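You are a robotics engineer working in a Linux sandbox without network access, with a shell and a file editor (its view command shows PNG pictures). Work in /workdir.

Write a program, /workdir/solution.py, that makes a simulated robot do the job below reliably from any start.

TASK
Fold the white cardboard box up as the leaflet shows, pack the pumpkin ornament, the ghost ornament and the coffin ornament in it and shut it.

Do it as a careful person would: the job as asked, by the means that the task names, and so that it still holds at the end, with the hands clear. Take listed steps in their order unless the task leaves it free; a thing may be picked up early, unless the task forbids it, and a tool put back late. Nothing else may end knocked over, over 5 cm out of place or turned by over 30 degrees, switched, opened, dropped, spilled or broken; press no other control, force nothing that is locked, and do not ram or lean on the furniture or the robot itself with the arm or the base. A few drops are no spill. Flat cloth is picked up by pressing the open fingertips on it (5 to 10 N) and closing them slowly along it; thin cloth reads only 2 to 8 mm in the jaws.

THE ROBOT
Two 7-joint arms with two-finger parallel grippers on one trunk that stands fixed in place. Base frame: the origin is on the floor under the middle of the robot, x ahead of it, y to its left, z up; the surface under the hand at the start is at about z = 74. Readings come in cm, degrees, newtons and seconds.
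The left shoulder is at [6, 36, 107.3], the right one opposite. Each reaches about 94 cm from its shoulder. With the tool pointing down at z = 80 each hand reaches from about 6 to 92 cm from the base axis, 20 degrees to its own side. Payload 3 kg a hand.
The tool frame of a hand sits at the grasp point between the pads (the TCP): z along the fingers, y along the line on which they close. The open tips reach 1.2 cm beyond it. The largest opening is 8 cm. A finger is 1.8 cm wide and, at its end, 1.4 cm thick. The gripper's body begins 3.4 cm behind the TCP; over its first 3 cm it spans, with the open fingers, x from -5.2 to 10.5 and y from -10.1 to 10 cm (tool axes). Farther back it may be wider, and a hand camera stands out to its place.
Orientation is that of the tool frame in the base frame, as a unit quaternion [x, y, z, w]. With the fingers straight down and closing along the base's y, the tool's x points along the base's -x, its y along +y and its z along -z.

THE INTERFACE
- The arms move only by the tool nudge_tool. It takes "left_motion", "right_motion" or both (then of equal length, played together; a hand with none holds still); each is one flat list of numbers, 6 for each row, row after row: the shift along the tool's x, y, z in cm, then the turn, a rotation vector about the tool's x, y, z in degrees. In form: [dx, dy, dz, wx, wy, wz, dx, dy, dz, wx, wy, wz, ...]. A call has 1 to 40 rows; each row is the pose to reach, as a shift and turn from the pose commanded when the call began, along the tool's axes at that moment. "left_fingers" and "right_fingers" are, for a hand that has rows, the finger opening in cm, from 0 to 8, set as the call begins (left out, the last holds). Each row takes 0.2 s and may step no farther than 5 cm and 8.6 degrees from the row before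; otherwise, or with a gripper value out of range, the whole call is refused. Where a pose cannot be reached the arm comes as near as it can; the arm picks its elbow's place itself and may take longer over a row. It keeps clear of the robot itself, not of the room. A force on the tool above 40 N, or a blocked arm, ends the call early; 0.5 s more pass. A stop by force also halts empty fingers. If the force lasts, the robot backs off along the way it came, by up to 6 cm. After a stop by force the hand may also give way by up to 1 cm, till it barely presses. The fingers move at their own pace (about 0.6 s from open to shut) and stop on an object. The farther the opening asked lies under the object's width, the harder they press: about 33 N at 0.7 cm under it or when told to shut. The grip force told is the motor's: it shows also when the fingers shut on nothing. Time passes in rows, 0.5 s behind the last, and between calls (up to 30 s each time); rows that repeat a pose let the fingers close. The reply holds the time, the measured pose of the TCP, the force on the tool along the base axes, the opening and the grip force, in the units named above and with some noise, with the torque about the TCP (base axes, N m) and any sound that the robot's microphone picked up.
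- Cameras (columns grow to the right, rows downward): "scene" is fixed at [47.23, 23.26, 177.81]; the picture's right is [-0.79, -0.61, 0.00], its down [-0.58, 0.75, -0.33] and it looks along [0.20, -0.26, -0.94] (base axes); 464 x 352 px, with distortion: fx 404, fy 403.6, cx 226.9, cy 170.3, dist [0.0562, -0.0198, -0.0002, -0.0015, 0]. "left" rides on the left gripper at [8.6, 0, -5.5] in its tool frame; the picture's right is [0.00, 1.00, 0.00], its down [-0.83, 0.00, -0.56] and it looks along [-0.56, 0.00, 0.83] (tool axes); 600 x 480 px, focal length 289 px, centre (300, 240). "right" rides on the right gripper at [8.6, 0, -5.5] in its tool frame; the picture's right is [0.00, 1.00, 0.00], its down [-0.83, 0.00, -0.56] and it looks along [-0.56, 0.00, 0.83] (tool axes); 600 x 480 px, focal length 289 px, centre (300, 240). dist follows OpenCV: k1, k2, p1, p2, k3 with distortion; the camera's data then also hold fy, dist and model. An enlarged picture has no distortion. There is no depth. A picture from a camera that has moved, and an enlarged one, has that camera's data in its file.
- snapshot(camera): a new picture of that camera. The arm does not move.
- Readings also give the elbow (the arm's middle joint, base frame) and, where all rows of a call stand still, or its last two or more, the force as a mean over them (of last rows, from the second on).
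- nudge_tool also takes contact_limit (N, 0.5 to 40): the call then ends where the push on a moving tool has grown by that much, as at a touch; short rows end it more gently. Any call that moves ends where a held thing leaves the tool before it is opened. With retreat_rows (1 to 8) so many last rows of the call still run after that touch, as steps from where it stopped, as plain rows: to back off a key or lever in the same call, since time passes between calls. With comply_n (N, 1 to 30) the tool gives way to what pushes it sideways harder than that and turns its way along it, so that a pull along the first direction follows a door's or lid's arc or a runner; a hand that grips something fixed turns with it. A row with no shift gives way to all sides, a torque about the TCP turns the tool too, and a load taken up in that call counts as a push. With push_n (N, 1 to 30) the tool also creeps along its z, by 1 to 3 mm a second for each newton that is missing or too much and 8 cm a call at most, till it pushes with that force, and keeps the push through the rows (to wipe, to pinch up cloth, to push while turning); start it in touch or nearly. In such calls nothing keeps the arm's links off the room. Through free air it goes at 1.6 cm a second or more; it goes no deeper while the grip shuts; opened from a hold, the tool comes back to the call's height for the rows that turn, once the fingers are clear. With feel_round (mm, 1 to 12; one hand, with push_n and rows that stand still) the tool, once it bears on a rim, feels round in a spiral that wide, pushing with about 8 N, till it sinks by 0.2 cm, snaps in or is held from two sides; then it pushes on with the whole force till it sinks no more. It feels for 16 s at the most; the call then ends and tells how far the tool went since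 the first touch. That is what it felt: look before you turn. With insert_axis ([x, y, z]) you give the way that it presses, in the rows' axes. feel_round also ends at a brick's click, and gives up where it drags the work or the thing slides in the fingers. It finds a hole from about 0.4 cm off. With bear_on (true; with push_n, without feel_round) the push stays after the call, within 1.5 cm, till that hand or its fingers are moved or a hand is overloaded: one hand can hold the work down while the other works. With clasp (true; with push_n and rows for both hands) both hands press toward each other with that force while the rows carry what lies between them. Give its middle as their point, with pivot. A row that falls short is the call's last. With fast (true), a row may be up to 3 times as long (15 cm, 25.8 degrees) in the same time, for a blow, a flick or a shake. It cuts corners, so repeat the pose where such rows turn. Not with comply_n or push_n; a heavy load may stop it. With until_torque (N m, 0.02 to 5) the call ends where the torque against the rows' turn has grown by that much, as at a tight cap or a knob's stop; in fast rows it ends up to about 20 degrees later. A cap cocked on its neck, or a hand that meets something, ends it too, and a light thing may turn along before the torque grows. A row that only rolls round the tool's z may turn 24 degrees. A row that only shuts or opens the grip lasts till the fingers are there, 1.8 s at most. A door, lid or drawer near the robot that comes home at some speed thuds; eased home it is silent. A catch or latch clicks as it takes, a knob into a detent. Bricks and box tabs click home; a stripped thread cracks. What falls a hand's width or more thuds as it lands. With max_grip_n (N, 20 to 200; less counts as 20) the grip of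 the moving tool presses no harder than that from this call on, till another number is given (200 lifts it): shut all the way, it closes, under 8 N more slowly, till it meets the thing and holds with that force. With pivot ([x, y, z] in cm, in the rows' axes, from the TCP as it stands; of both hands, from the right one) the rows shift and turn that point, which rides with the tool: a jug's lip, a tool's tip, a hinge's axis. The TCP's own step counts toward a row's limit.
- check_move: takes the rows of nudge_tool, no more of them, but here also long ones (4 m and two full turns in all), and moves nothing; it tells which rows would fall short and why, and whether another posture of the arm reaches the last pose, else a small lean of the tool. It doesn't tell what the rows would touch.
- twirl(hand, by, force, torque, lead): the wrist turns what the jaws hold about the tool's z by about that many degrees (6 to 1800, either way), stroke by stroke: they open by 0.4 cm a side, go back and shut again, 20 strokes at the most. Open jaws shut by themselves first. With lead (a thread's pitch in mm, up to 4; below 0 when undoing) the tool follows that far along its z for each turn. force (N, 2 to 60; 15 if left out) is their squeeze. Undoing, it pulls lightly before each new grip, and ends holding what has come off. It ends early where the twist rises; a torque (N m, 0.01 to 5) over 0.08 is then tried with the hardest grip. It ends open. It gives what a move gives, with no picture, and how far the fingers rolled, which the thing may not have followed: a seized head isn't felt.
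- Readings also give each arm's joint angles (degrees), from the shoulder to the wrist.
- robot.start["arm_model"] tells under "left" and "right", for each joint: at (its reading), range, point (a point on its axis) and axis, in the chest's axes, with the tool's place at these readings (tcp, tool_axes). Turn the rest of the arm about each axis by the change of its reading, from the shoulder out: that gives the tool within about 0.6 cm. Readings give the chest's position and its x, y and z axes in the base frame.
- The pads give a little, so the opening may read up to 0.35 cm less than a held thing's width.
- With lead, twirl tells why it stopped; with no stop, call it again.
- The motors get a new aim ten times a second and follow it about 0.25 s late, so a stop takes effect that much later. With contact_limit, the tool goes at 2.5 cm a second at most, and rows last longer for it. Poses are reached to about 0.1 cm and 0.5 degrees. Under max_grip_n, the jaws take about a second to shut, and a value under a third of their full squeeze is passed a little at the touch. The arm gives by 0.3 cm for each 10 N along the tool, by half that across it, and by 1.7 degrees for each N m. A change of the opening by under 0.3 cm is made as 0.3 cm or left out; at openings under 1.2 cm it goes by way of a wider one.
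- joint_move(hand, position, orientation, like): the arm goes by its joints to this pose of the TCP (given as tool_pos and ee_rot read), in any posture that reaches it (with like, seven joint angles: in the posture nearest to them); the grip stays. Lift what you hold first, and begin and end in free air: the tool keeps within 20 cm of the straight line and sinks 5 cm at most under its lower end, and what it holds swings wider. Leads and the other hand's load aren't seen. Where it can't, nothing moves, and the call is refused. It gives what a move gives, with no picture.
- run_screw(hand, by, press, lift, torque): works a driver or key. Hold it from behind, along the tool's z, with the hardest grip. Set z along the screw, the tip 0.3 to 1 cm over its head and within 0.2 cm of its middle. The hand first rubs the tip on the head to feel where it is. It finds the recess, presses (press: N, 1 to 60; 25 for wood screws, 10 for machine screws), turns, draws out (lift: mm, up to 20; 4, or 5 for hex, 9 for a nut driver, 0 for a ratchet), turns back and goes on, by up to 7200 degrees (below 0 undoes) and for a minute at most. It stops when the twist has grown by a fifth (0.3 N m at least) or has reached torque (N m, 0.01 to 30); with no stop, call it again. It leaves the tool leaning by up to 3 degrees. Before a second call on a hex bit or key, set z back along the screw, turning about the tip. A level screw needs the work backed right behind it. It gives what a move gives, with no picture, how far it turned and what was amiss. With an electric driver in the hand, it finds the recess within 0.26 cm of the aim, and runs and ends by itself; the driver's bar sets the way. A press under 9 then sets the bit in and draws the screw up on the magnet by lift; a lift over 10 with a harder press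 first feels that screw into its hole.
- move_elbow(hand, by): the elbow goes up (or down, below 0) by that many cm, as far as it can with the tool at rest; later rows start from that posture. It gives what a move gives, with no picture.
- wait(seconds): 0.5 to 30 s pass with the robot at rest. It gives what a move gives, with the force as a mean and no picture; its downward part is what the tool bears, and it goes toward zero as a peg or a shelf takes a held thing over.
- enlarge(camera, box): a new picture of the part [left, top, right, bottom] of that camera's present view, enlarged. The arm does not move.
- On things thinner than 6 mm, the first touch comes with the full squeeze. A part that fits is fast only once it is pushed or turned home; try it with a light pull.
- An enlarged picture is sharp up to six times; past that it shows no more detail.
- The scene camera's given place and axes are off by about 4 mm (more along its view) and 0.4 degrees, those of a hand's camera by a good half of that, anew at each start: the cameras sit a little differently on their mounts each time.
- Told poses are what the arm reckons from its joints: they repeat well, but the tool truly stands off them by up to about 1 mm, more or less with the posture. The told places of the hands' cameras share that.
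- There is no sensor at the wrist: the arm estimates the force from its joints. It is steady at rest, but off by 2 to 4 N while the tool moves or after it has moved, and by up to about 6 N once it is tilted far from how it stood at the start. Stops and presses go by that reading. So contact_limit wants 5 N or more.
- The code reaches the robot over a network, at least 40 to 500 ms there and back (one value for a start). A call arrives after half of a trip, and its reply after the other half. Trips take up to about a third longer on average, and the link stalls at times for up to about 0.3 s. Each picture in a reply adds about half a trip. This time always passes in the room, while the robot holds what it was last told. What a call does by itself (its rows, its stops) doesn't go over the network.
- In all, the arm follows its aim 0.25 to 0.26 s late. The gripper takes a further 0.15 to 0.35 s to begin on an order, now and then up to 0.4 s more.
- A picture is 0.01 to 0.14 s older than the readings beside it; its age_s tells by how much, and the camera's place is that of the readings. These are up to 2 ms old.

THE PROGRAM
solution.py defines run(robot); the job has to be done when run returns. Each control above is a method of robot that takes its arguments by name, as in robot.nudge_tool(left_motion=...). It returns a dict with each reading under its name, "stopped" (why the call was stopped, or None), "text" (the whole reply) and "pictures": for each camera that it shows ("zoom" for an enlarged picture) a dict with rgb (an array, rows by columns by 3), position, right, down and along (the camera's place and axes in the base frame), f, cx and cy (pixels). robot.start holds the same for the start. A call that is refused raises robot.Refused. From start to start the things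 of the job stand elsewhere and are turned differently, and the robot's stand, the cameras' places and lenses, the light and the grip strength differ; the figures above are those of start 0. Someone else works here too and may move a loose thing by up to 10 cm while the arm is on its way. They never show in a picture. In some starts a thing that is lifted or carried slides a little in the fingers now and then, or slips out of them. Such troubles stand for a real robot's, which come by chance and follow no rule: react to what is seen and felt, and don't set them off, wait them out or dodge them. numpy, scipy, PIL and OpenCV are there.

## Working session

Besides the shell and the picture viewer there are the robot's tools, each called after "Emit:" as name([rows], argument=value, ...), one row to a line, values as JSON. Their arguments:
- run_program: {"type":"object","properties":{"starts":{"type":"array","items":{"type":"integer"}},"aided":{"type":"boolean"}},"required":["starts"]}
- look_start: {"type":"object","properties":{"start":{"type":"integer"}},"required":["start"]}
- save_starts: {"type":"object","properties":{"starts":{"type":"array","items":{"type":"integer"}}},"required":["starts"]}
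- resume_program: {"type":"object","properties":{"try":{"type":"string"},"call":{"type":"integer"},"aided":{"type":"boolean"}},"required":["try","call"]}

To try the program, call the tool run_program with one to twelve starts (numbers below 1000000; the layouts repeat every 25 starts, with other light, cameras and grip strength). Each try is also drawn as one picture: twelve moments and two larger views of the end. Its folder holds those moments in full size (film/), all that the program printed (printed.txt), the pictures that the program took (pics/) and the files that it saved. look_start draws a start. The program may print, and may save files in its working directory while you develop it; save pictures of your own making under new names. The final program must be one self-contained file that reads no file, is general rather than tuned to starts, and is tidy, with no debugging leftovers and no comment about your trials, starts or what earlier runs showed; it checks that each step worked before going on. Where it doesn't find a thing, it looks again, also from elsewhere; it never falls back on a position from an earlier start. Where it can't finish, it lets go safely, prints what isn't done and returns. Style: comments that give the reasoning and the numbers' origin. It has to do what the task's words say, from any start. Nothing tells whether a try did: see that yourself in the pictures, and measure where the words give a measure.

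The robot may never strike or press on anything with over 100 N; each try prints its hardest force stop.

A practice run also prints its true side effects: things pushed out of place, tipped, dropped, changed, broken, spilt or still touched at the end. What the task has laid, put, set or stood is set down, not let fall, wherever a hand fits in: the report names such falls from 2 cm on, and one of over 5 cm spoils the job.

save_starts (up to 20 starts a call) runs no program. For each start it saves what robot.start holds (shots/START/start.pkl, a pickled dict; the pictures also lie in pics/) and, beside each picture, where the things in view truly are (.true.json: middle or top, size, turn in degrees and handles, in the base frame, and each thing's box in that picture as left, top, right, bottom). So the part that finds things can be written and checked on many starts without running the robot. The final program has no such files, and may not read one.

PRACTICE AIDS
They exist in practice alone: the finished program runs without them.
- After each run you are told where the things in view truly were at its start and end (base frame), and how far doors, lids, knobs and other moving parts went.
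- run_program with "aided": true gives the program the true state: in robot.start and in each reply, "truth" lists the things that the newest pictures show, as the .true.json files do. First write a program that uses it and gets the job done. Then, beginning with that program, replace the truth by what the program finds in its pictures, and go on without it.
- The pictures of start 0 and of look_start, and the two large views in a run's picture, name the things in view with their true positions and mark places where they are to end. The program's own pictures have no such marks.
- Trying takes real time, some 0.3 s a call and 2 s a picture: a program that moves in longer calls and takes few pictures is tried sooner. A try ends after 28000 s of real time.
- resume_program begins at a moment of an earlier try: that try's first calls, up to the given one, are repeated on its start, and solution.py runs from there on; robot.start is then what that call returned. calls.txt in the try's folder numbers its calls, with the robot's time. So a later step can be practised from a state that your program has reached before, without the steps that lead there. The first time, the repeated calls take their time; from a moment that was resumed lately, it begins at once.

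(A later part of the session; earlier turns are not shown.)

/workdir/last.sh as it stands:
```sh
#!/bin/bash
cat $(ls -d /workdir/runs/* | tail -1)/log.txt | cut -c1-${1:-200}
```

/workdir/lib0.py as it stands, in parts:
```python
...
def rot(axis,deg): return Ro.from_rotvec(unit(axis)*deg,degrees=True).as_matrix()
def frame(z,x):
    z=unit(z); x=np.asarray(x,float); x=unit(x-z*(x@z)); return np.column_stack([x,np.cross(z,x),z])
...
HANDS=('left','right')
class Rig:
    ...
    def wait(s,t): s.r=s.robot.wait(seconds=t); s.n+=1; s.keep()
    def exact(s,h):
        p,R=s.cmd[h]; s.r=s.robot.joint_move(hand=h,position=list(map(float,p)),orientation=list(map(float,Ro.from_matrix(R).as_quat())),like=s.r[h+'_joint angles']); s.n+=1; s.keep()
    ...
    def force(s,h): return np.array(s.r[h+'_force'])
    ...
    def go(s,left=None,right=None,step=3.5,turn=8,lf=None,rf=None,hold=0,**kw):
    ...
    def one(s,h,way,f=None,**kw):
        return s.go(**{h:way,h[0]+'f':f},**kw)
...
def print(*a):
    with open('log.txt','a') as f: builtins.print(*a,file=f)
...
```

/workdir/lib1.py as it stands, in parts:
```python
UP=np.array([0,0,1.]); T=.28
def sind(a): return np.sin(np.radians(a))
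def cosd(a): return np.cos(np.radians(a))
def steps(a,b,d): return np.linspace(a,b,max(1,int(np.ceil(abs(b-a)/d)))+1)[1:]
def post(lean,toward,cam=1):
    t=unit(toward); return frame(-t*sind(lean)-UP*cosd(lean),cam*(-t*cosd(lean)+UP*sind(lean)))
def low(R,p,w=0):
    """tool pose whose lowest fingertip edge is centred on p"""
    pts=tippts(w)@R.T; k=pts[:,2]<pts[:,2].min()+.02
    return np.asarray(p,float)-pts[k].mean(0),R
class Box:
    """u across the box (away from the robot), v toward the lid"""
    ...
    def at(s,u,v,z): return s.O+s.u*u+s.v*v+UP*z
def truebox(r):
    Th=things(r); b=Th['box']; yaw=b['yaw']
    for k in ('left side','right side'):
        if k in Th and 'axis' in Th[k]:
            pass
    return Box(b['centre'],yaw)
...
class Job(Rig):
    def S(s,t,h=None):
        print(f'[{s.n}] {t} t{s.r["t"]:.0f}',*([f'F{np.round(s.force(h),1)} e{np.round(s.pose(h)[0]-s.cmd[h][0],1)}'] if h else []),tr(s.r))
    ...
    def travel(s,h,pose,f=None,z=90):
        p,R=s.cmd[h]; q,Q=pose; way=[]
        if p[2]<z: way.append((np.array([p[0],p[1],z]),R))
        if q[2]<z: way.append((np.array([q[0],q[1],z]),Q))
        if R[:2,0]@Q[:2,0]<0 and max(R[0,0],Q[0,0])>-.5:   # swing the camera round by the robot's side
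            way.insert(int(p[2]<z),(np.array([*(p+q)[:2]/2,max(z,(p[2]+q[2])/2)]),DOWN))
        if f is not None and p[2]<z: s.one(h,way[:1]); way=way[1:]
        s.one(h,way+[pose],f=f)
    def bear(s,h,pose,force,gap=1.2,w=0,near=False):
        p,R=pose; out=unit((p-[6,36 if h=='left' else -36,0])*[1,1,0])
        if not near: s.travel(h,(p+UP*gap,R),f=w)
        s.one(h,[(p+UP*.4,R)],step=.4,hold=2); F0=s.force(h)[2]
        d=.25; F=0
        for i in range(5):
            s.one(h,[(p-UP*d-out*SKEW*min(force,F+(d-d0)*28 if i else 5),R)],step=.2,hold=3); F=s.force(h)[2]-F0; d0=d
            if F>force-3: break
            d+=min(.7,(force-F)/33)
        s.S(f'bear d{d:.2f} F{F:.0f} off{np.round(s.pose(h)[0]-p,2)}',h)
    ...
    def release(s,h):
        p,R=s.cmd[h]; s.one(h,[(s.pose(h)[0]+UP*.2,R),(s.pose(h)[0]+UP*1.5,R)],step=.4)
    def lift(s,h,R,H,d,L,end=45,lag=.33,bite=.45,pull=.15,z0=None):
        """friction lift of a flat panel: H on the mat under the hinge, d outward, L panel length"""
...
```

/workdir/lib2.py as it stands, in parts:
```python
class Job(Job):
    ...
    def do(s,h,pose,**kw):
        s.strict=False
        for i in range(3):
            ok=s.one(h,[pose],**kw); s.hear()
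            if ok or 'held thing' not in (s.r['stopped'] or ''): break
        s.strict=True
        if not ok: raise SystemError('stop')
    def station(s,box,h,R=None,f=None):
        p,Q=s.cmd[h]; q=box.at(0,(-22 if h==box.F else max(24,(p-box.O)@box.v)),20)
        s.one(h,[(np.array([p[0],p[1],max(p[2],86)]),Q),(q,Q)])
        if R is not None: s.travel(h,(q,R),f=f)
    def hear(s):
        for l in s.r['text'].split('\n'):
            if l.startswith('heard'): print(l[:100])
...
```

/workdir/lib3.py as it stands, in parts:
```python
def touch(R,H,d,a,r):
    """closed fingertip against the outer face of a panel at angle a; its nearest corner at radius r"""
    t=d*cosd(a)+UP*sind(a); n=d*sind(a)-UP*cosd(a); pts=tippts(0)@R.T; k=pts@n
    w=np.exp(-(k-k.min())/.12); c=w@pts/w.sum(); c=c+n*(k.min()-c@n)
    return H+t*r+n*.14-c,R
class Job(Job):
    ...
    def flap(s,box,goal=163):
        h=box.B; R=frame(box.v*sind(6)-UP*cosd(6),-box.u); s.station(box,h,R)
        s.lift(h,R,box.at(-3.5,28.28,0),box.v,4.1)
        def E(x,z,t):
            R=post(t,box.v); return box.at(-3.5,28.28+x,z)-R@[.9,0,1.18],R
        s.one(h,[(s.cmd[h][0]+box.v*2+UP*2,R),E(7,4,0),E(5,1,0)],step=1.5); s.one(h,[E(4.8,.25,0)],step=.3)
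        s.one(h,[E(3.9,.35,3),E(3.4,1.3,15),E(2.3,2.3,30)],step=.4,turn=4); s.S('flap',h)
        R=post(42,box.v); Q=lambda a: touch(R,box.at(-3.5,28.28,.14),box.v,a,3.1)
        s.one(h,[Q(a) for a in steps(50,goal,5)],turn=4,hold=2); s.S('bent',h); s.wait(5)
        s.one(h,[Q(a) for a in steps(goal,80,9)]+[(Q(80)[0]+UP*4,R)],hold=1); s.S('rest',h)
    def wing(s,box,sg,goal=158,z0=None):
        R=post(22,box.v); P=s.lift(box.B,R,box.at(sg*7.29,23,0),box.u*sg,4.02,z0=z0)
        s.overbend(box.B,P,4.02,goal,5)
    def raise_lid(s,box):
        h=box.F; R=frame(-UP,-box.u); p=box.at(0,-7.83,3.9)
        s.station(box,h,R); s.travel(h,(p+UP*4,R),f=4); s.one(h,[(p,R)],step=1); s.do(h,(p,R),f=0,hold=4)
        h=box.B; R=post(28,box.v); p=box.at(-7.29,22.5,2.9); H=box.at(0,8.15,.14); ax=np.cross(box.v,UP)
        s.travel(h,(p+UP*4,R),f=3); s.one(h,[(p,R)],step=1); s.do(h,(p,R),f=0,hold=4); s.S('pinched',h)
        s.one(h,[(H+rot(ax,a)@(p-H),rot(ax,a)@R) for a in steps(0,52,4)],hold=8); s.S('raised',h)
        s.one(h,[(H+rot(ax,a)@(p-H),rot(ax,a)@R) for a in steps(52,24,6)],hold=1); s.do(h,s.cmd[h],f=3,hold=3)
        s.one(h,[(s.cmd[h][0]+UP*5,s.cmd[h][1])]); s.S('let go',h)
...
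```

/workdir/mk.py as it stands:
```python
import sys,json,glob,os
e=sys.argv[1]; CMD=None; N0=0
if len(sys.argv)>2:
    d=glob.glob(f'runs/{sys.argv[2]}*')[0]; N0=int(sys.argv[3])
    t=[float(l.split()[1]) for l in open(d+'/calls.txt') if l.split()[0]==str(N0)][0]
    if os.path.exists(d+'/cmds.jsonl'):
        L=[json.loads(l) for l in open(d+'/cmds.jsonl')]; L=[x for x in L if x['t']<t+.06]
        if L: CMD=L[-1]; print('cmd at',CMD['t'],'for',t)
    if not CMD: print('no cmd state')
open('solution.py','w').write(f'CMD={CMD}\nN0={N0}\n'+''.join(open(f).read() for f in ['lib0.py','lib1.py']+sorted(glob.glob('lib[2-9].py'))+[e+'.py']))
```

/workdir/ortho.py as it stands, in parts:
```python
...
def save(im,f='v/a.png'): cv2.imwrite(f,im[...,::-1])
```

```bash
cd /workdir
python3 - <<'EOF'
s=open('lib3.py').read()
i=s.index('    def raise_lid')
s=s[:i]+'''    def raise_lid(s,box,up=66):
        h=box.F; R=post(45,-box.v); s.station(box,h,R); s.bear(h,low(R,box.at(0,-7.88,5.1),5),18,w=5)
        h=box.B; R=post(46,box.v); p=box.at(-7.29,23.5,2.9); H=box.at(0,8.15,.14); ax=np.cross(box.v,UP)
        s.travel(h,(p+UP*5,R),f=2.4); s.one(h,[(p,R)],step=1); s.do(h,(p,R),f=0,hold=4); s.S('pinched',h)
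        s.one(h,[(H+rot(ax,a)@(p-H),rot(ax,a)@R) for a in steps(0,up,4)],hold=10); s.S('raised',h)
        s.one(h,[(H+rot(ax,a)@(p-H),rot(ax,a)@R) for a in steps(up,31,6)],hold=1); s.do(h,s.cmd[h],f=2.4,hold=3)
        p,R=s.cmd[h]; s.one(h,[(p+UP*6,R)]); s.S('let go',h)
    def lidpose(s,box,bw,th,r,lean):
        return touch(post(lean,box.v),box.at(0,8.15+4.91*cosd(bw),.14+4.91*sind(bw)),box.v,bw+th,r)
    def stroke(s,box,keys,tag):
        way=[]
        for a,b in zip(keys,keys[1:]):
            a,b=np.array(a,float),np.array(b,float); n=int(max(abs(b[0]+b[1]-a[0]-a[1])/4,abs(b[2]-a[2])/.8,abs(b[3]-a[3])/4,1)+.99)
            way+=[s.lidpose(box,*(a+(b-a)*i/n)) for i in range(1,n+1)]
        s.one(box.B,way,hold=2); s.S(tag,box.B); s.hear()
    def shut(s,box):
        h=box.B; p,R=s.lidpose(box,15,0,13,55); q,Q=s.cmd[h]
        s.one(h,[(np.array([*(p+box.v*9)[:2],q[2]]),Q),(p+box.v*6+UP*1,R)]); s.one(h,[(p,R)],step=1.5,f=0)
        K=[(15,0,13,55),(33,4,13,55),(58,38,13,55),(54,48,4,55),(90,42,4,45),(90,58,4,35)]
        s.stroke(box,K[:3],'up'); s.stroke(box,K[2:4],'slid'); s.stroke(box,K[3:5],'BW'); s.stroke(box,K[4:6],'148')
        s.release(box.F); p,R=s.cmd[box.F]; s.one(box.F,[(p+UP*2-box.v*12,R)]); s.S('F off')
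        K=[(90,58,4,35),(90,72,4,30),(90,80,4,28),(90,82,12.5,25),(90,90,12.5,25),(90,92,12.5,25)]
        for i in range(5): s.stroke(box,K[i:i+2],f'lid {K[i+1]}')
'''
open('lib3.py','w').write(s)
EOF
cat > e21.py <<'EOF'
def run(robot):
    g=Job(robot); box=Box((62.2,28.45),180); g.S('start')
    g.raise_lid(box)
    g.shut(box)
    g.one(box.B,[(g.cmd[box.B][0]+UP*8,g.cmd[box.B][1])],hold=10); g.S('end')
EOF
python3 mk.py e21 040_start0 179
```

```text
cmd at 469.6 for 469.6
```

Emit:
resume_program(try="040_start0", call=179, aided=true)

```text
start 0: the program crashed; ended at 524 s after 25 calls; force stops 0; side effects: order box lid is still touched; picture: runs/041_start0/film.png
truly, at the start (base frame, cm): white cardboard box middle [75.0, 21.7, 74.1], turned 157.0 degrees; pumpkin ornament middle [61.0, -20.6, 75.8], turned -94.0 degrees; white cardboard box inside top [74.9, 21.5, 74.3], turned 157.0 degrees; ghost ornament middle [69.5, -21.1, 75.8], turned -94.0 degrees; coffin ornament middle [78.3, -21.7, 75.8], turned -94.0 degrees; white cardboard box right back ear middle [61.5, 16.0, 74.1], turned to 0.0 degrees (shut 90.0, open 0.0); white cardboard box right side middle [65.7, 25.7, 74.1], turned to -0.0 degrees (shut 90.0, open 0.0); white cardboard box right lid wing middle [58.3, 6.0, 74.1], turned to 0.0 degrees (shut 90.0, open 0.0); white cardboard box lid flap middle [63.0, -6.2, 74.1], turned to 0.0 degrees (shut 90.0, open 0.0); ornament board middle [69.5, -21.1, 74.4], turned -94.0 degrees; white cardboard box right front ear middle [70.0, 35.6, 74.1], turned to -0.0 degrees (shut 90.0, open 0.0); white cardboard box back wall middle [70.8, 11.9, 74.1], turned to -0.0 degrees (shut 90.0, open 0.0); white cardboard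 box lid middle [66.8, 2.7, 74.1], turned to 0.0 degrees (shut 90.0, open 0.0); white cardboard box front wall middle [79.2, 31.4, 74.1], turned to -0.0 degrees (shut 90.0, open 0.0); pumpkin lid middle [78.6, -36.5, 77.7], turned -90.0 degrees; white cardboard box wall top middle [80.3, 34.0, 74.1], turned to -0.0 degrees (shut 90.0, open 0.0)
truly, at the end (base frame, cm): white cardboard box middle [62.2, 35.0, 74.1], turned -180.0 degrees; pumpkin ornament middle [61.0, -20.6, 75.8], turned -94.0 degrees; ghost ornament middle [69.5, -21.1, 75.8], turned -94.0 degrees; coffin ornament middle [78.3, -21.7, 75.8], turned -94.0 degrees; white cardboard box lid middle [62.2, 33.6, 82.6], turned to 62.6 degrees (shut 90.0, open 0.0); white cardboard box back wall middle [62.2, 26.8, 76.6], turned to 89.7 degrees (shut 90.0, open 0.0); white cardboard box lid flap middle [62.2, 41.1, 84.3], turned to 94.8 degrees (shut 90.0, open 0.0); white cardboard box wall top middle [62.2, 42.8, 79.1], turned to 83.6 degrees (shut 90.0, open 0.0); white cardboard box right lid wing middle [54.9, 34.7, 81.1], turned to 89.4 degrees (shut 90.0, open 0.0); white cardboard box left lid wing middle [69.4, 34.7, 81.1], turned to 87.6 degrees (shut 90.0, open 0.0); white cardboard box right side middle [54.5, 35.0, 76.6], turned to 89.0 degrees (shut 90.0, open 0.0); white cardboard box left side middle [69.8, 35.0, 76.6], turned to 89.0 degrees (shut 90.0, open 0.0); folded orange t-shirt middle [70.6, 54.5, 77.1], turned -89.0 degrees; folded orange t-shirt middle [71.6, 54.9, 75.0], turned -91.0 degrees; orange t-shirt middle [97.3, 47.6, 77.2], its own corners (two of the hem, then the upper outer ends) [[105.2, 48.0, 74.1], [98.0, 47.2, 74.1], [92.4, 57.4, 74.1], [102.8, 39.9, 74.1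]], the middle of its top edge [88.9, 49.8, 74.5], 20% lying open
truly, parts that move: white cardboard box right back ear turns from 90 (shut) to 0 (open) degrees: 0 at the start, 0 to 0 on the way, 0 at the end; white cardboard box right side turns from 90 (shut) to 0 (open) degrees: -0 at the start, -0 to 89 on the way, 89 at the end; white cardboard box right lid wing turns from 90 (shut) to 0 (open) degrees: 0 at the start, 0 to 160.6 on the way, 89.4 at the end; white cardboard box lid flap turns from 90 (shut) to 0 (open) degrees: 0 at the start, 0 to 103.9 on the way, 94.8 at the end; white cardboard box right front ear turns from 90 (shut) to 0 (open) degrees: -0 at the start, -0 to -0 on the way, -0 at the end; white cardboard box back wall turns from 90 (shut) to 0 (open) degrees: -0 at the start, -0.2 to 91 on the way, 89.7 at the end; white cardboard box lid turns from 90 (shut) to 0 (open) degrees: 0 at the start, -0.6 to 74.7 on the way, 62.6 at the end; white cardboard box front wall turns from 90 (shut) to 0 (open) degrees: -0 at the start, -0 to 90.6 on the way, 89.4 at the end
Traceback (most recent call last):
  File "solution.py", line 321, in run
    g.shut(box)
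    ~~~~~~^^^^^
  File "solution.py", line 317, in shut
    for i in range(5): s.stroke(box,K[i:i+2],f'lid {K[i+1]}')
                       ~~~~~~~~^^^^^^^^^^^^^^^^^^^^^^^^^^^^^^
  File "solution.py", line 309, in stroke
    s.one(box.B,way,hold=2); s.S(tag,box.B); s.hear()
    ~~~~~^^^^^^^^^^^^^^^^^^
  File "solution.py", line 67, in one
    return s.go(**{h:way,h[0]+'f':f},**kw)
           ~~~~^^^^^^^^^^^^^^^^^^^^^^^^^^^
  File "solution.py", line 60, in go
    if s.strict: s.show(); raise SystemError('short')
                           ^^^^^^^^^^^^^^^^^^^^^^^^^^
SystemError: short
```

```bash
cd /workdir && ./last.sh 220
```

```text
[179] start t470 box[62.2,28.5,74.2]y180t0 RS=89 LS=89 rw=94 lw=88 flap=95 FW=90 top=82 IW=97
[186] bear d0.67 F16 off[-0.01  0.01  0.15] t480 F[-0.6 -3.6 17.1] e[0.3 0.  0.8] 
[189] pinched t486 F[-1.4  0.1  0.7] e[-0.1  0.  -0. ] rw=90
[190] raised t492 F[ 0.5 -0.4  0.1] e[-0.1  0.  -0. ] BW=62 lid=5
[193] let go t498 F[-1.7 -0.2  1.1] e[ 0.1 -0.   0. ] box[62.2,28.6,74.2]y180t0 BW=22 lid=-1 top=83 IW=96
[196] up t507 F[-0.7 -1.8 -1.8] e[ 0.  -0.1 -0.1] BW=79 lid=9
[197] slid t511 F[ -7.  -11.7  27.9] e[ 0.2 -0.2  1.4] box[62.2,28.6,74.1]y180t0 flap=104 BW=70 lid=10
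[198] BW t514 F[-3.3 -6.8  1.3] e[ 0.  -0.2 -0.1] box[62.3,28.7,74.7]y-180t4 flap=95 BW=91 FW=91 lid=41
[199] 148 t515 F[-1.  -6.8  1.6] e[ 0.1 -0.2 -0.1] box[62.3,28.8,74.2]y-180t0 lid=54
[201] F off t519 box[62.2,29.1,74.2]y-180t0 FW=89 lid=53 IW=96
[202] lid (90, 72, 4, 30) t520 F[-1.6 -0.6  2.8] e[0.  0.1 0.1] box[62.2,29.7,74.1]y-180t0 lid=63
[203] lid (90, 80, 4, 28) t522 F[-1.9 -0.5  3.9] e[0.  0.1 0.1] BW=90 lid=75
SHORT ['right hand out of reach, approached as far as the arm can: row 7 (row 7: joint 7 at its end (1 is at the shoulder); short by 0.4 cm and 0.0 degrees)']
[204]  t=523.9 | l p[62.15 48.76 84.19] e[-0.02  0.05  0.  ] 0.2d F[ 0.6 -3.1  1.2] w5.05 | r p[62.15 29.43 82.04] e[-0.05 -3.52 -0.34] 1.3d F[-0.7 -0.8  2. ] w0.0
```

```bash
cd /workdir
python3 - <<'EOF'
s=open('lib3.py').read()
s=s.replace("touch(post(lean,box.v),box.at(0,8.15+","touch(post(lean,box.v,-1),box.at(0,8.15+")
i=s.index('    def shut')
s=s[:i]+'''    def shut(s,box):
        h=box.B; p,R=s.lidpose(box,18,0,13.6,42); q=box.at(0,33,16); s.one(h,[(q,s.cmd[h][1])]); s.travel(h,(q,R),f=0)
        s.one(h,[(p+box.v*5,R),(p,R)],step=1.5)
        K=[(18,0,13.6,42),(45,3,13.6,42),(79,9,13,42),(90,20,13,40),(90,40,13,35),(90,56,13,30)]
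        s.stroke(box,K[:2],'up')
        for i in range(1,5): s.stroke(box,K[i:i+2],f'lid {K[i+1]}')
        s.release(box.F); p,R=s.cmd[box.F]; s.one(box.F,[(p+UP*2-box.v*12,R)]); s.S('F off')
        K=[(90,56,13,30),(90,68,13,30),(90,78,13,28),(90,86,13,25),(90,90,13,25),(90,92,13,25)]
        for i in range(5): s.stroke(box,K[i:i+2],f'lid {K[i+1]}')
'''
open('lib3.py','w').write(s)
EOF
cat > e21.py <<'EOF'
def run(robot):
    g=Job(robot); box=Box((62.2,28.55),180); g.S('start')
    g.shut(box)
    g.one(box.B,[(g.cmd[box.B][0]+UP*8,g.cmd[box.B][1])],hold=10,step=1); g.S('end')
EOF
python3 mk.py e21 041_start0 193
```

```text
cmd at 497.7 for 497.7
```

Emit:
resume_program(try="041_start0", call=193, aided=true)

```text
start 0: the program crashed; ended at 524 s after 11 calls; force stops 0; side effects: order box lid is still touched; picture: runs/042_start0/film.png
truly, at the start (base frame, cm): white cardboard box middle [75.0, 21.7, 74.1], turned 157.0 degrees; pumpkin ornament middle [61.0, -20.6, 75.8], turned -94.0 degrees; white cardboard box inside top [74.9, 21.5, 74.3], turned 157.0 degrees; ghost ornament middle [69.5, -21.1, 75.8], turned -94.0 degrees; coffin ornament middle [78.3, -21.7, 75.8], turned -94.0 degrees; white cardboard box right back ear middle [61.5, 16.0, 74.1], turned to 0.0 degrees (shut 90.0, open 0.0); white cardboard box right side middle [65.7, 25.7, 74.1], turned to -0.0 degrees (shut 90.0, open 0.0); white cardboard box right lid wing middle [58.3, 6.0, 74.1], turned to 0.0 degrees (shut 90.0, open 0.0); white cardboard box lid flap middle [63.0, -6.2, 74.1], turned to 0.0 degrees (shut 90.0, open 0.0); ornament board middle [69.5, -21.1, 74.4], turned -94.0 degrees; white cardboard box right front ear middle [70.0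, 35.6, 74.1], turned to -0.0 degrees (shut 90.0, open 0.0); white cardboard box back wall middle [70.8, 11.9, 74.1], turned to -0.0 degrees (shut 90.0, open 0.0); white cardboard box lid middle [66.8, 2.7, 74.1], turned to 0.0 degrees (shut 90.0, open 0.0); white cardboard box front wall middle [79.2, 31.4, 74.1], turned to -0.0 degrees (shut 90.0, open 0.0); pumpkin lid middle [78.6, -36.5, 77.7], turned -90.0 degrees; white cardboard box wall top middle [80.3, 34.0, 74.1], turned to -0.0 degrees (shut 90.0, open 0.0)
truly, at the end (base frame, cm): white cardboard box middle [61.9, 29.7, 74.1], turned 180.0 degrees; pumpkin ornament middle [61.0, -20.6, 75.8], turned -94.0 degrees; white cardboard box inside top [61.9, 29.5, 74.3], turned 180.0 degrees; ghost ornament middle [69.5, -21.1, 75.8], turned -94.0 degrees; coffin ornament middle [78.3, -21.7, 75.8], turned -94.0 degrees; white cardboard box lid flap middle [61.9, 35.4, 85.4], turned to 94.9 degrees (shut 90.0, open 0.0); white cardboard box lid middle [61.9, 28.1, 83.1], turned to 57.3 degrees (shut 90.0, open 0.0); white cardboard box left lid wing middle [69.2, 29.3, 81.7], turned to 87.6 degrees (shut 90.0, open 0.0); white cardboard box right lid wing middle [54.7, 29.3, 81.7], turned to 89.4 degrees (shut 90.0, open 0.0); white cardboard box wall top middle [61.9, 37.5, 79.1], turned to 82.8 degrees (shut 90.0, open 0.0); white cardboard box inner wall middle [61.9, 37.2, 76.7], turned to 96.3 degrees (shut 90.0, open 0.0); white cardboard box front wall middle [61.9, 37.9, 76.6], turned to 89.5 degrees (shut 90.0, open 0.0); folded orange t-shirt middle [70.6, 54.5, 77.1], turned -89.0 degrees; white cardboard box left side middle [69.6, 29.7, 76.6], turned to 88.8 degrees (shut 90.0, open 0.0); white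 cardboard box right side middle [54.2, 29.7, 76.6], turned to 88.8 degrees (shut 90.0, open 0.0); white cardboard box back wall middle [61.9, 21.5, 76.6], turned to 90.5 degrees (shut 90.0, open 0.0)
truly, parts that move: white cardboard box right back ear turns from 90 (shut) to 0 (open) degrees: 0 at the start, 0 to 90.9 on the way, 90.8 at the end; white cardboard box right side turns from 90 (shut) to 0 (open) degrees: -0 at the start, -0 to 88.8 on the way, 88.8 at the end; white cardboard box right lid wing turns from 90 (shut) to 0 (open) degrees: 0 at the start, 0 to 94.4 on the way, 89.4 at the end; white cardboard box lid flap turns from 90 (shut) to 0 (open) degrees: 0 at the start, 0 to 94.9 on the way, 94.9 at the end; white cardboard box right front ear turns from 90 (shut) to 0 (open) degrees: -0 at the start, -0 to -0 on the way, -0 at the end; white cardboard box back wall turns from 90 (shut) to 0 (open) degrees: -0 at the start, -0.2 to 90.5 on the way, 90.5 at the end; white cardboard box lid turns from 90 (shut) to 0 (open) degrees: 0 at the start, -0.6 to 57.4 on the way, 57.3 at the end; white cardboard box front wall turns from 90 (shut) to 0 (open) degrees: -0 at the start, -0 to 89.5 on the way, 89.5 at the end
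Traceback (most recent call last):
  File "solution.py", line 321, in run
    g.shut(box)
    ~~~~~~^^^^^
  File "solution.py", line 318, in shut
    for i in range(5): s.stroke(box,K[i:i+2],f'lid {K[i+1]}')
                       ~~~~~~~~^^^^^^^^^^^^^^^^^^^^^^^^^^^^^^
  File "solution.py", line 309, in stroke
    s.one(box.B,way,hold=2); s.S(tag,box.B); s.hear()
    ~~~~~^^^^^^^^^^^^^^^^^^
  File "solution.py", line 67, in one
    return s.go(**{h:way,h[0]+'f':f},**kw)
           ~~~~^^^^^^^^^^^^^^^^^^^^^^^^^^^
  File "solution.py", line 60, in go
    if s.strict: s.show(); raise SystemError('short')
                           ^^^^^^^^^^^^^^^^^^^^^^^^^^
SystemError: short
```

```bash
cd /workdir && ./last.sh 220
```

```text
[193] start t498 box[62.2,28.6,74.2]y180t0 rbe=91 lbe=89 RS=89 LS=89 rw=89 lw=88 flap=95 BW=22 FW=90 top=83 IW=96
[197] up t510 F[-1.3 -1.5 -1.3] e[-0. -0. -0.] BW=44 lid=4
[198] lid (79, 9, 13, 42) t513 F[-1.2 -1.1  0.3] e[ 0.   0.  -0.1] BW=79 lid=9
[199] lid (90, 20, 13, 40) t516 F[-1.5 -1.2  0.5] e[ 0.  -0.1 -0. ] box[62.2,28.6,74.2]y180t1 lbe=90 BW=90 lid=19
[200] lid (90, 40, 13, 35) t518 F[-2.  -1.7  0.8] e[0. 0. 0.] lid=39
[201] lid (90, 56, 13, 30) t519 F[ 0.1 -1.2  1.5] e[ 0.  -0.1 -0. ] box[62.2,28.6,74.2]y180t0 lid=56
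[203] F off t523 box[62.2,28.8,74.1]y180t0
SHORT ['right hand out of reach, approached as far as the arm can: row 2 (row 2: the arm is stretched; short by 1.0 cm and 0.0 degrees)']
[204]  t=523.8 | l p[62.13 48.64 84.2 ] e[ 0.01  0.01 -0.02] 0.1d F[ 1.5 -2.3 -0.3] w5.05 | r p[62.1  31.05 86.68] e[-0.1  -1.36  1.23] 0.2d F[-0.5 -0.8  1.9] w0.0
```

```bash
cd /workdir
python3 - <<'EOF'
s=open('lib3.py').read()
s=s.replace("(90,40,13,35),(90,56,13,30)]","(90,40,9,35),(90,56,8,30)]")
s=s.replace("K=[(90,56,13,30),(90,68,13,30),(90,78,13,28),(90,86,13,25),(90,90,13,25),(90,92,13,25)]","K=[(90,56,8,30),(90,68,8,30),(90,78,8,28),(90,86,8,25),(90,90,8,25),(90,93,8,25)]")
open('lib3.py','w').write(s)
EOF
python3 mk.py e21 041_start0 193
```

```text
cmd at 497.7 for 497.7
```

Emit:
resume_program(try="041_start0", call=193, aided=true)

```text
start 0: the program crashed; ended at 530 s after 15 calls; force stops 1, the hardest at 40 N; side effects: order box lid is still touched; picture: runs/043_start0/film.png
truly, at the start (base frame, cm): white cardboard box middle [75.0, 21.7, 74.1], turned 157.0 degrees; pumpkin ornament middle [61.0, -20.6, 75.8], turned -94.0 degrees; white cardboard box inside top [74.9, 21.5, 74.3], turned 157.0 degrees; ghost ornament middle [69.5, -21.1, 75.8], turned -94.0 degrees; coffin ornament middle [78.3, -21.7, 75.8], turned -94.0 degrees; white cardboard box right back ear middle [61.5, 16.0, 74.1], turned to 0.0 degrees (shut 90.0, open 0.0); white cardboard box right side middle [65.7, 25.7, 74.1], turned to -0.0 degrees (shut 90.0, open 0.0); white cardboard box right lid wing middle [58.3, 6.0, 74.1], turned to 0.0 degrees (shut 90.0, open 0.0); white cardboard box lid flap middle [63.0, -6.2, 74.1], turned to 0.0 degrees (shut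 90.0, open 0.0); ornament board middle [69.5, -21.1, 74.4], turned -94.0 degrees; white cardboard box right front ear middle [70.0, 35.6, 74.1], turned to -0.0 degrees (shut 90.0, open 0.0); white cardboard box back wall middle [70.8, 11.9, 74.1], turned to -0.0 degrees (shut 90.0, open 0.0); white cardboard box lid middle [66.8, 2.7, 74.1], turned to 0.0 degrees (shut 90.0, open 0.0); white cardboard box front wall middle [79.2, 31.4, 74.1], turned to -0.0 degrees (shut 90.0, open 0.0); pumpkin lid middle [78.6, -36.5, 77.7], turned -90.0 degrees; white cardboard box wall top middle [80.3, 34.0, 74.1], turned to -0.0 degrees (shut 90.0, open 0.0)
truly, at the end (base frame, cm): white cardboard box middle [62.3, 30.7, 74.1], turned 179.0 degrees; pumpkin ornament middle [61.0, -20.6, 75.8], turned -94.0 degrees; white cardboard box inside top [62.3, 30.5, 74.3], turned 179.0 degrees; ghost ornament middle [69.5, -21.1, 75.8], turned -94.0 degrees; coffin ornament middle [78.3, -21.7, 75.8], turned -94.0 degrees; white cardboard box lid middle [62.3, 29.9, 81.1], turned to 74.1 degrees (shut 90.0, open 0.0); white cardboard box left lid wing middle [69.6, 30.6, 79.4], turned to 87.5 degrees (shut 90.0, open 0.0); white cardboard box right lid wing middle [55.1, 30.9, 79.4], turned to 89.4 degrees (shut 90.0, open 0.0); white cardboard box back wall middle [62.1, 22.5, 76.6], turned to 90.5 degrees (shut 90.0, open 0.0); white cardboard box lid flap middle [62.4, 37.6, 81.2], turned to 94.9 degrees (shut 90.0, open 0.0); white cardboard box left side middle [70.0, 30.5, 76.6], turned to 88.8 degrees (shut 90.0, open 0.0); white cardboard box left back ear middle [67.1, 22.8, 76.7], turned to 90.1 degrees (shut 90.0, open 0.0); white cardboard box right back ear middle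 [57.2, 23.0, 76.7], turned to 91.5 degrees (shut 90.0, open 0.0); white cardboard box right side middle [54.6, 30.8, 76.6], turned to 88.8 degrees (shut 90.0, open 0.0); white cardboard box wall top middle [62.4, 38.5, 79.1], turned to 84.3 degrees (shut 90.0, open 0.0); white cardboard box inner wall middle [62.4, 38.1, 76.7], turned to 94.8 degrees (shut 90.0, open 0.0)
truly, parts that move: white cardboard box right back ear turns from 90 (shut) to 0 (open) degrees: 0 at the start, 0 to 91.6 on the way, 91.5 at the end; white cardboard box right side turns from 90 (shut) to 0 (open) degrees: -0 at the start, -0 to 88.8 on the way, 88.8 at the end; white cardboard box right lid wing turns from 90 (shut) to 0 (open) degrees: 0 at the start, 0 to 89.4 on the way, 89.4 at the end; white cardboard box lid flap turns from 90 (shut) to 0 (open) degrees: 0 at the start, 0 to 94.9 on the way, 94.9 at the end; white cardboard box right front ear turns from 90 (shut) to 0 (open) degrees: -0 at the start, -0 to -0 on the way, -0 at the end; white cardboard box back wall turns from 90 (shut) to 0 (open) degrees: -0 at the start, -0 to 90.6 on the way, 90.5 at the end; white cardboard box lid turns from 90 (shut) to 0 (open) degrees: 0 at the start, -0.6 to 74.4 on the way, 74.1 at the end; white cardboard box front wall turns from 90 (shut) to 0 (open) degrees: -0 at the start, -0 to 89.5 on the way, 89.5 at the end
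Traceback (most recent call last):
  File "solution.py", line 321, in run
    g.shut(box)
    ~~~~~~^^^^^
  File "solution.py", line 318, in shut
    for i in range(5): s.stroke(box,K[i:i+2],f'lid {K[i+1]}')
                       ~~~~~~~~^^^^^^^^^^^^^^^^^^^^^^^^^^^^^^
  File "solution.py", line 309, in stroke
    s.one(box.B,way,hold=2); s.S(tag,box.B); s.hear()
    ~~~~~^^^^^^^^^^^^^^^^^^
  File "solution.py", line 67, in one
    return s.go(**{h:way,h[0]+'f':f},**kw)
           ~~~~^^^^^^^^^^^^^^^^^^^^^^^^^^^
  File "solution.py", line 52, in go
    if s.strict: s.show(); raise SystemError('stop')
                           ^^^^^^^^^^^^^^^^^^^^^^^^^
SystemError: stop
```

```bash
cd /workdir && ./last.sh 220
```

```text
[193] start t498 box[62.2,28.6,74.2]y180t0 rbe=91 lbe=89 RS=89 LS=89 rw=89 lw=88 flap=95 FW=90 top=83 IW=96
[197] up t510 F[-1.1 -0.7 -1.2] e[ 0. -0.  0.] lid=4
[198] lid (79, 9, 13, 42) t513 F[-1.  -1.   0.4] e[ 0.  -0.  -0.1] BW=78 lid=9
[199] lid (90, 20, 13, 40) t516 F[-1.5 -1.3  0.5] e[ 0.  -0.  -0.1] box[62.2,28.6,74.2]y180t1 lbe=90 BW=90 lid=19
[200] lid (90, 40, 9, 35) t518 F[-1.3 -1.9  0.9] e[ 0.1 -0.  -0. ] box[62.2,28.6,74.2]y180t0 lid=39
[201] lid (90, 56, 8, 30) t519 F[ 0.  -0.2  1.9] e[-0.1 -0.  -0.1] box[62.2,28.6,74.1]y180t0 lid=56
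[203] F off t523 box[62.2,28.7,74.1]y180t0
[204] lid (90, 68, 8, 30) t524 F[-0.5 -1.2  2.1] e[-0.  -0.  -0.1] box[62.2,29.9,74.1]y180t0 lid=64
[205] lid (90, 78, 8, 28) t526 F[-2.8 -1.4  5. ] e[0.  0.  0.1] box[62.3,30.2,74.1]y180t0 lid=74
[206] lid (90, 86, 8, 25) t528 F[-2.7 -3.  20.1] e[0.2 0.1 1.1] box[62.4,30.5,74.1]y180t0
[207] lid (90, 90, 8, 25) t529 F[-6.9 -8.  29.3] e[0.2 0.1 1.7] 
STOP stopped in row 3 (right hand): the force on the tool passed 
[208]  t=529.8 | l p[62.1  48.6  84.27] e[-0.02 -0.01  0.05] 0.1d F[-0.5 -1.8 -0.9] w5.05 | r p[62.55 28.95 82.39] e[0.35 0.24 1.75] 0.5d F[-2.2 -2.1  6.1] w0.0
```

```bash
cd /workdir && ls runs/043_start0/film | tail -5 && python3 -c "
from PIL import Image
im=Image.open('runs/043_start0/film.png'); print(im.size)
w,h=im.size; im.crop((0,int(h*.55),w,h)).save('v/a.png')"
```

```text
07_523s.png
08_523s.png
09_530s.png
10_530s.png
11_530s.png
(1280, 1000)
```

View /workdir/v/a.png

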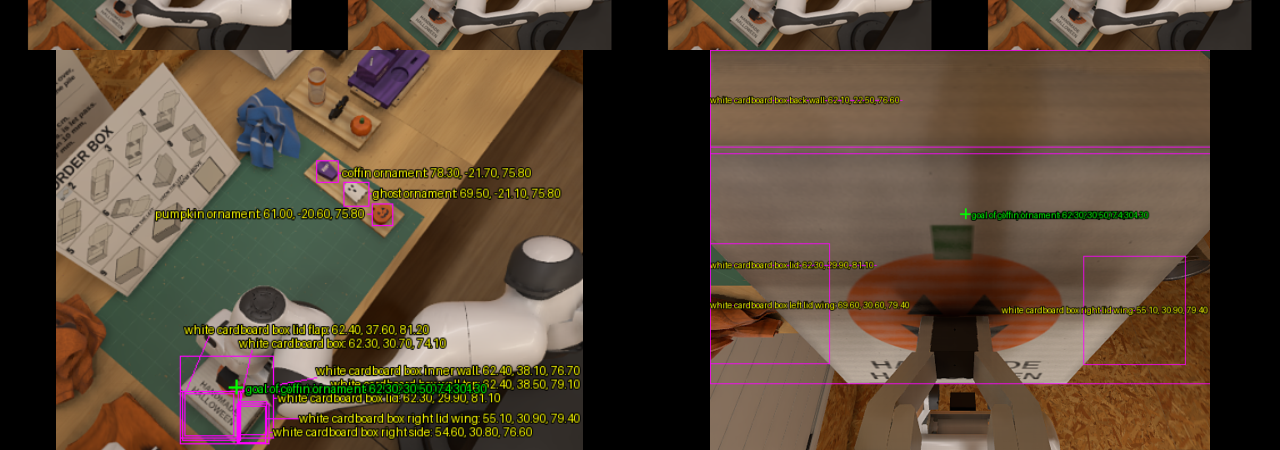

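```bash
cd /workdir
cat > e22.py <<'EOF'
def run(robot):
    g=Job(robot); box=Box((62.3,30.25),180); g.S('start')
    R=post(35,-box.v); E=lambda v,z: low(R,box.at(0,v,z))
    g.one(box.F,[E(-13,8),E(-10,5.6)],f=0); 
    g.one(box.F,[E(-8.7,5.6)],step=.3,hold=1); g.S('a',box.F)
    g.one(box.F,[E(-8.3,5.6)],step=.3,hold=1); g.S('b',box.F)
    box=truebox(g.r); g.stroke(box,[(90,74,7,28),(90,78,7,28)],'78')
    g.one(box.F,[E(-13,8)],step=1); g.S('F off'); box=truebox(g.r)
    K=[(90,78,7,28),(90,84,7,28),(90,88,7,28),(90,91,7,28),(90,94,7,28)]
    for i in range(4): g.stroke(box,K[i:i+2],f'lid {K[i+1]}')
    g.one(box.B,[(g.cmd[box.B][0]+UP*8,g.cmd[box.B][1])],hold=10,step=1); g.S('end')
EOF
python3 mk.py e22 043_start0 205
```

```text
cmd at 526.0 for 526.0
```

Emit:
resume_program(try="043_start0", call=205, aided=true)

```text
start 0: the program ran to its end; ended at 544 s after 10 calls; force stops 0; side effects: order box lid is still touched; picture: runs/044_start0/film.png
truly, at the start (base frame, cm): white cardboard box middle [75.0, 21.7, 74.1], turned 157.0 degrees; pumpkin ornament middle [61.0, -20.6, 75.8], turned -94.0 degrees; white cardboard box inside top [74.9, 21.5, 74.3], turned 157.0 degrees; ghost ornament middle [69.5, -21.1, 75.8], turned -94.0 degrees; coffin ornament middle [78.3, -21.7, 75.8], turned -94.0 degrees; white cardboard box right back ear middle [61.5, 16.0, 74.1], turned to 0.0 degrees (shut 90.0, open 0.0); white cardboard box right side middle [65.7, 25.7, 74.1], turned to -0.0 degrees (shut 90.0, open 0.0); white cardboard box right lid wing middle [58.3, 6.0, 74.1], turned to 0.0 degrees (shut 90.0, open 0.0); white cardboard box lid flap middle [63.0, -6.2, 74.1], turned to 0.0 degrees (shut 90.0, open 0.0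); ornament board middle [69.5, -21.1, 74.4], turned -94.0 degrees; white cardboard box right front ear middle [70.0, 35.6, 74.1], turned to -0.0 degrees (shut 90.0, open 0.0); white cardboard box back wall middle [70.8, 11.9, 74.1], turned to -0.0 degrees (shut 90.0, open 0.0); white cardboard box lid middle [66.8, 2.7, 74.1], turned to 0.0 degrees (shut 90.0, open 0.0); white cardboard box front wall middle [79.2, 31.4, 74.1], turned to -0.0 degrees (shut 90.0, open 0.0); pumpkin lid middle [78.6, -36.5, 77.7], turned -90.0 degrees; white cardboard box wall top middle [80.3, 34.0, 74.1], turned to -0.0 degrees (shut 90.0, open 0.0)
truly, at the end (base frame, cm): white cardboard box middle [62.3, 32.0, 74.1], turned -180.0 degrees; pumpkin ornament middle [61.0, -20.6, 75.8], turned -94.0 degrees; white cardboard box inside top [62.3, 31.8, 74.3], turned -180.0 degrees; ghost ornament middle [69.5, -21.1, 75.8], turned -94.0 degrees; coffin ornament middle [78.3, -21.7, 75.8], turned -94.0 degrees; white cardboard box lid middle [62.3, 28.1, 84.4], turned to 58.1 degrees (shut 90.0, open 0.0); white cardboard box lid flap middle [62.3, 34.7, 88.3], turned to 94.8 degrees (shut 90.0, open 0.0); white cardboard box wall top middle [62.3, 39.9, 79.1], turned to 83.0 degrees (shut 90.0, open 0.0); white cardboard box front wall middle [62.3, 40.2, 76.6], turned to 89.5 degrees (shut 90.0, open 0.0); white cardboard box inner wall middle [62.3, 39.5, 76.7], turned to 96.1 degrees (shut 90.0, open 0.0); white cardboard box right lid wing middle [55.1, 29.6, 83.3], turned to 89.4 degrees (shut 90.0, open 0.0); white cardboard box left lid wing middle [69.6, 29.6, 83.3], turned to 87.6 degrees (shut 90.0, open 0.0); white cardboard box back wall middle [62.3, 23.3, 76.5],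 turned to 76.3 degrees (shut 90.0, open 0.0); white cardboard box left back ear middle [67.2, 24.1, 76.6], turned to 88.6 degrees (shut 90.0, open 0.0); white cardboard box right back ear middle [57.4, 24.1, 76.6], turned to 89.0 degrees (shut 90.0, open 0.0); white cardboard box left side middle [70.0, 32.0, 76.6], turned to 89.5 degrees (shut 90.0, open 0.0)
truly, parts that move: white cardboard box right back ear turns from 90 (shut) to 0 (open) degrees: 0 at the start, 0 to 90.9 on the way, 89 at the end; white cardboard box right side turns from 90 (shut) to 0 (open) degrees: -0 at the start, -0 to 89.5 on the way, 89.5 at the end; white cardboard box right lid wing turns from 90 (shut) to 0 (open) degrees: 0 at the start, 0 to 89.4 on the way, 89.4 at the end; white cardboard box lid flap turns from 90 (shut) to 0 (open) degrees: 0 at the start, 0 to 108.9 on the way, 94.8 at the end; white cardboard box right front ear turns from 90 (shut) to 0 (open) degrees: -0 at the start, -0 to -0 on the way, -0 at the end; white cardboard box back wall turns from 90 (shut) to 0 (open) degrees: -0 at the start, -0 to 90.5 on the way, 76.3 at the end; white cardboard box lid turns from 90 (shut) to 0 (open) degrees: 0 at the start, -0.6 to 92 on the way, 58.1 at the end; white cardboard box front wall turns from 90 (shut) to 0 (open) degrees: -0 at the start, -0 to 89.5 on the way, 89.5 at the end
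```

```bash
cd /workdir && ./last.sh 220
```

```text
[205] start t526 box[62.3,30.2,74.1]y180t0 rbe=91 lbe=90 RS=89 LS=89 rw=89 lw=88 flap=95 BW=90 lid=74 top=83 IW=96
[207] a t530 F[-1.3 -0.7 -1.4] e[ 0. -0.  0.] FW=90
[208] b t531 F[-1.8  0.  -1.6] e[ 0.  0. -0.] flap=102 BW=89 lid=77
[209] 78 t532 F[-0.8 -2.1  1.3] e[ 0. -0.  0.] box[62.3,30.4,74.1]y-180t0 flap=109
[210] F off t534 flap=96 lid=78
[211] lid (90, 84, 7, 28) t535 F[-0.6 -0.5  1.5] e[ 0.  0. -0.] box[62.3,30.6,74.1]y-180t0 flap=95 BW=90 lid=84
[212] lid (90, 88, 7, 28) t537 F[-1.3 -1.2  1. ] e[ 0. -0. -0.] lid=88
[213] lid (90, 91, 7, 28) t538 F[ 1.2 -1.1  1.7] e[-0.  -0.1 -0. ] box[62.2,30.6,74.1]y-180t0 lid=91
[214] lid (90, 94, 7, 28) t539 F[-0.5 -1.8  6.1] e[-0.1 -0.   0.2] lid=92
[215] end t544 box[62.3,32.0,74.1]y-180t0 rbe=89 lbe=89 BW=76 lid=58
```

```bash
cd /workdir
python3 - <<'EOF'
s=open('lib3.py').read()
s=s.replace("""        s.lift(h,R,box.at(-3.5,28.28,0),box.v,4.1)
        def E""","""        s.lift(h,R,box.at(-3.5,28.28,0),box.v,4.1); s.flap2(box,R,goal)
    def flap2(s,box,R,goal):
        h=box.B
        def E""")
s=s.replace("s.S('bent',h); s.wait(5)\n        s.one(h,[Q(a) for a in steps(goal,80,9)]+[(Q(80)[0]+UP*4,R)]","s.S('bent',h); s.wait(3)\n        s.one(h,[Q(a) for a in steps(goal,50,9)]+[(Q(50)[0]+UP*4+box.v,R)]")
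s=s.replace("R=post(45,-box.v); s.station(box,h,R); s.bear(h,low(R,box.at(0,-7.88,5.1),5),18,w=5)","R=post(55,-box.v); s.station(box,h,R); s.bear(h,low(R,box.at(0,-7.88,5.1),5),16,w=5)")
i=s.index('    def shut')
s=s[:i]+'''    def grab_shift(s,box,goal):
        h=box.F; R=frame(-UP,-box.u); p=box.at(0,-7.83,3.9)
        s.station(box,h,R); s.travel(h,(p+UP*4,R),f=4); s.one(h,[(p,R)],step=1); s.do(h,(p,R),f=0,hold=4)
        q=goal.at(0,-7.83,3.9); s.one(h,[(p+UP*.2,R),(q+UP*.2,R),(q,R)],step=1); s.do(h,s.cmd[h],f=3,hold=3); s.S('shifted')
    def shut(s,box):
        h=box.B; p,R=s.lidpose(box,18,0,13.6,42); q=box.at(0,33,16); s.one(h,[(q,s.cmd[h][1])]); s.travel(h,(q,R),f=0)
        s.one(h,[(p+box.v*5,R),(p,R)],step=1.5)
        K=[(18,0,13.6,42),(45,3,13.6,42),(79,9,13,42),(90,20,12,40),(90,40,6,35),(90,50,3,30),(90,58,1.5,28)]
        s.stroke(box,K[:4],'up')
        for i in range(3,6): s.stroke(box,K[i:i+2],f'lid {K[i+1]}')
        R=post(28,box.v,-1); p=box.at(0,8.22,5.17)-R@[.55,0,1.18]
        s.bear(h,(p,R),20,near=True,gap=0)
    def tuck(s,box):
        h=box.F; s.release(h); p,R=s.cmd[h]; s.one(h,[(p-box.v*6+UP*1,R)]); s.S('F off')
        def Q(th,ps,r=2.3,lean=45):
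            ph=90+th; E=box.at(0,8.15+15.22*cosd(ph),5.05+15.22*sind(ph))
            return touch(post(lean,-box.v),E,box.v,ph+ps,r)
        p,R=Q(58,55); s.one(h,[(p-box.v*5+UP*2,R),(p-box.v*1+UP*1,R)],f=0,step=1.5)
        K=[(58,55),(64,80),(68,104),(73,104),(77.5,100)]
        for a,b in zip(K,K[1:]):
            s.one(h,[Q(*(np.array(a)+(np.array(b)-a)*t)) for t in steps(0,1,.15)],hold=2); s.S(f'tuck {b}',h)
        p,R=s.cmd[h]; s.one(h,[(p-box.v*2+UP*.5,R),(p-box.v*2+UP*4,R)],step=.5); s.S('in')
        R=post(35,-box.v); s.one(h,[low(R,box.at(0,-5.5,10))]); s.one(h,[low(R,box.at(0,-5.7,5.4))],step=.4,hold=2); s.S('down',h)
        s.one(h,[low(R,box.at(0,-5.7,4.6))],step=.2,hold=10); s.S('home',h); s.hear()
        s.release(box.B); s.S('B off'); s.release(h); s.S('F off')
        s.go(**{k:[(s.cmd[k][0]+UP*8,s.cmd[k][1])] for k in HANDS}); s.wait(10); s.S('end')
'''
s=s.replace("s.bear(h,(p,R),20,near=True,gap=0)","s.bear(h,(p,R),20,near=True,gap=0)")
open('lib3.py','w').write(s)
s=open('lib1.py').read()
s=s.replace("s.one(h,[(p+UP*.4,R)],step=.4,hold=2); F0=s.force(h)[2]","s.one(h,[(p+UP*min(gap,.4),R)],step=.4,hold=2); F0=s.force(h)[2] if gap else 0")
open('lib1.py','w').write(s)
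EOF
cat > e23.py <<'EOF'
def run(robot):
    g=Job(robot); box=Box((62.15,28.4),180); g.S('start')
    g.flap2(box,g.cmd[box.B][1],112)
    g.travel=lambda h,pose,f=None,z=82: Job.travel(g,h,pose,f,z)
    g.one(box.B,[(box.at(9,33,9),post(30,box.v)),(box.at(12.5,23,8),post(22,box.v))])
    g.wing(box,1,goal=168)
    R=post(22,box.v); p=g.cmd[box.B][0]
    g.one(box.B,[(np.array([p[0],p[1],82]),R),(box.at(9,30,8),post(30,box.v)),(box.at(-12,30,8),post(30,box.v)),(box.at(-12.5,23,8),R)])
    g.wing(box,-1,goal=168,z0=0)
    del g.travel
    g.release(box.F); g.station(box,box.F); g.station(box,box.B,post(46,box.v)); g.exact(box.B); g.S('free')
    goal=Box((63,20),180); g.grab_shift(truebox(g.r),goal); box=truebox(g.r)
    g.raise_lid(box)
    g.shut(box)
    g.tuck(box)
EOF
python3 mk.py e23 038_start0 148
```

```text
cmd at 373.9 for 373.9
```

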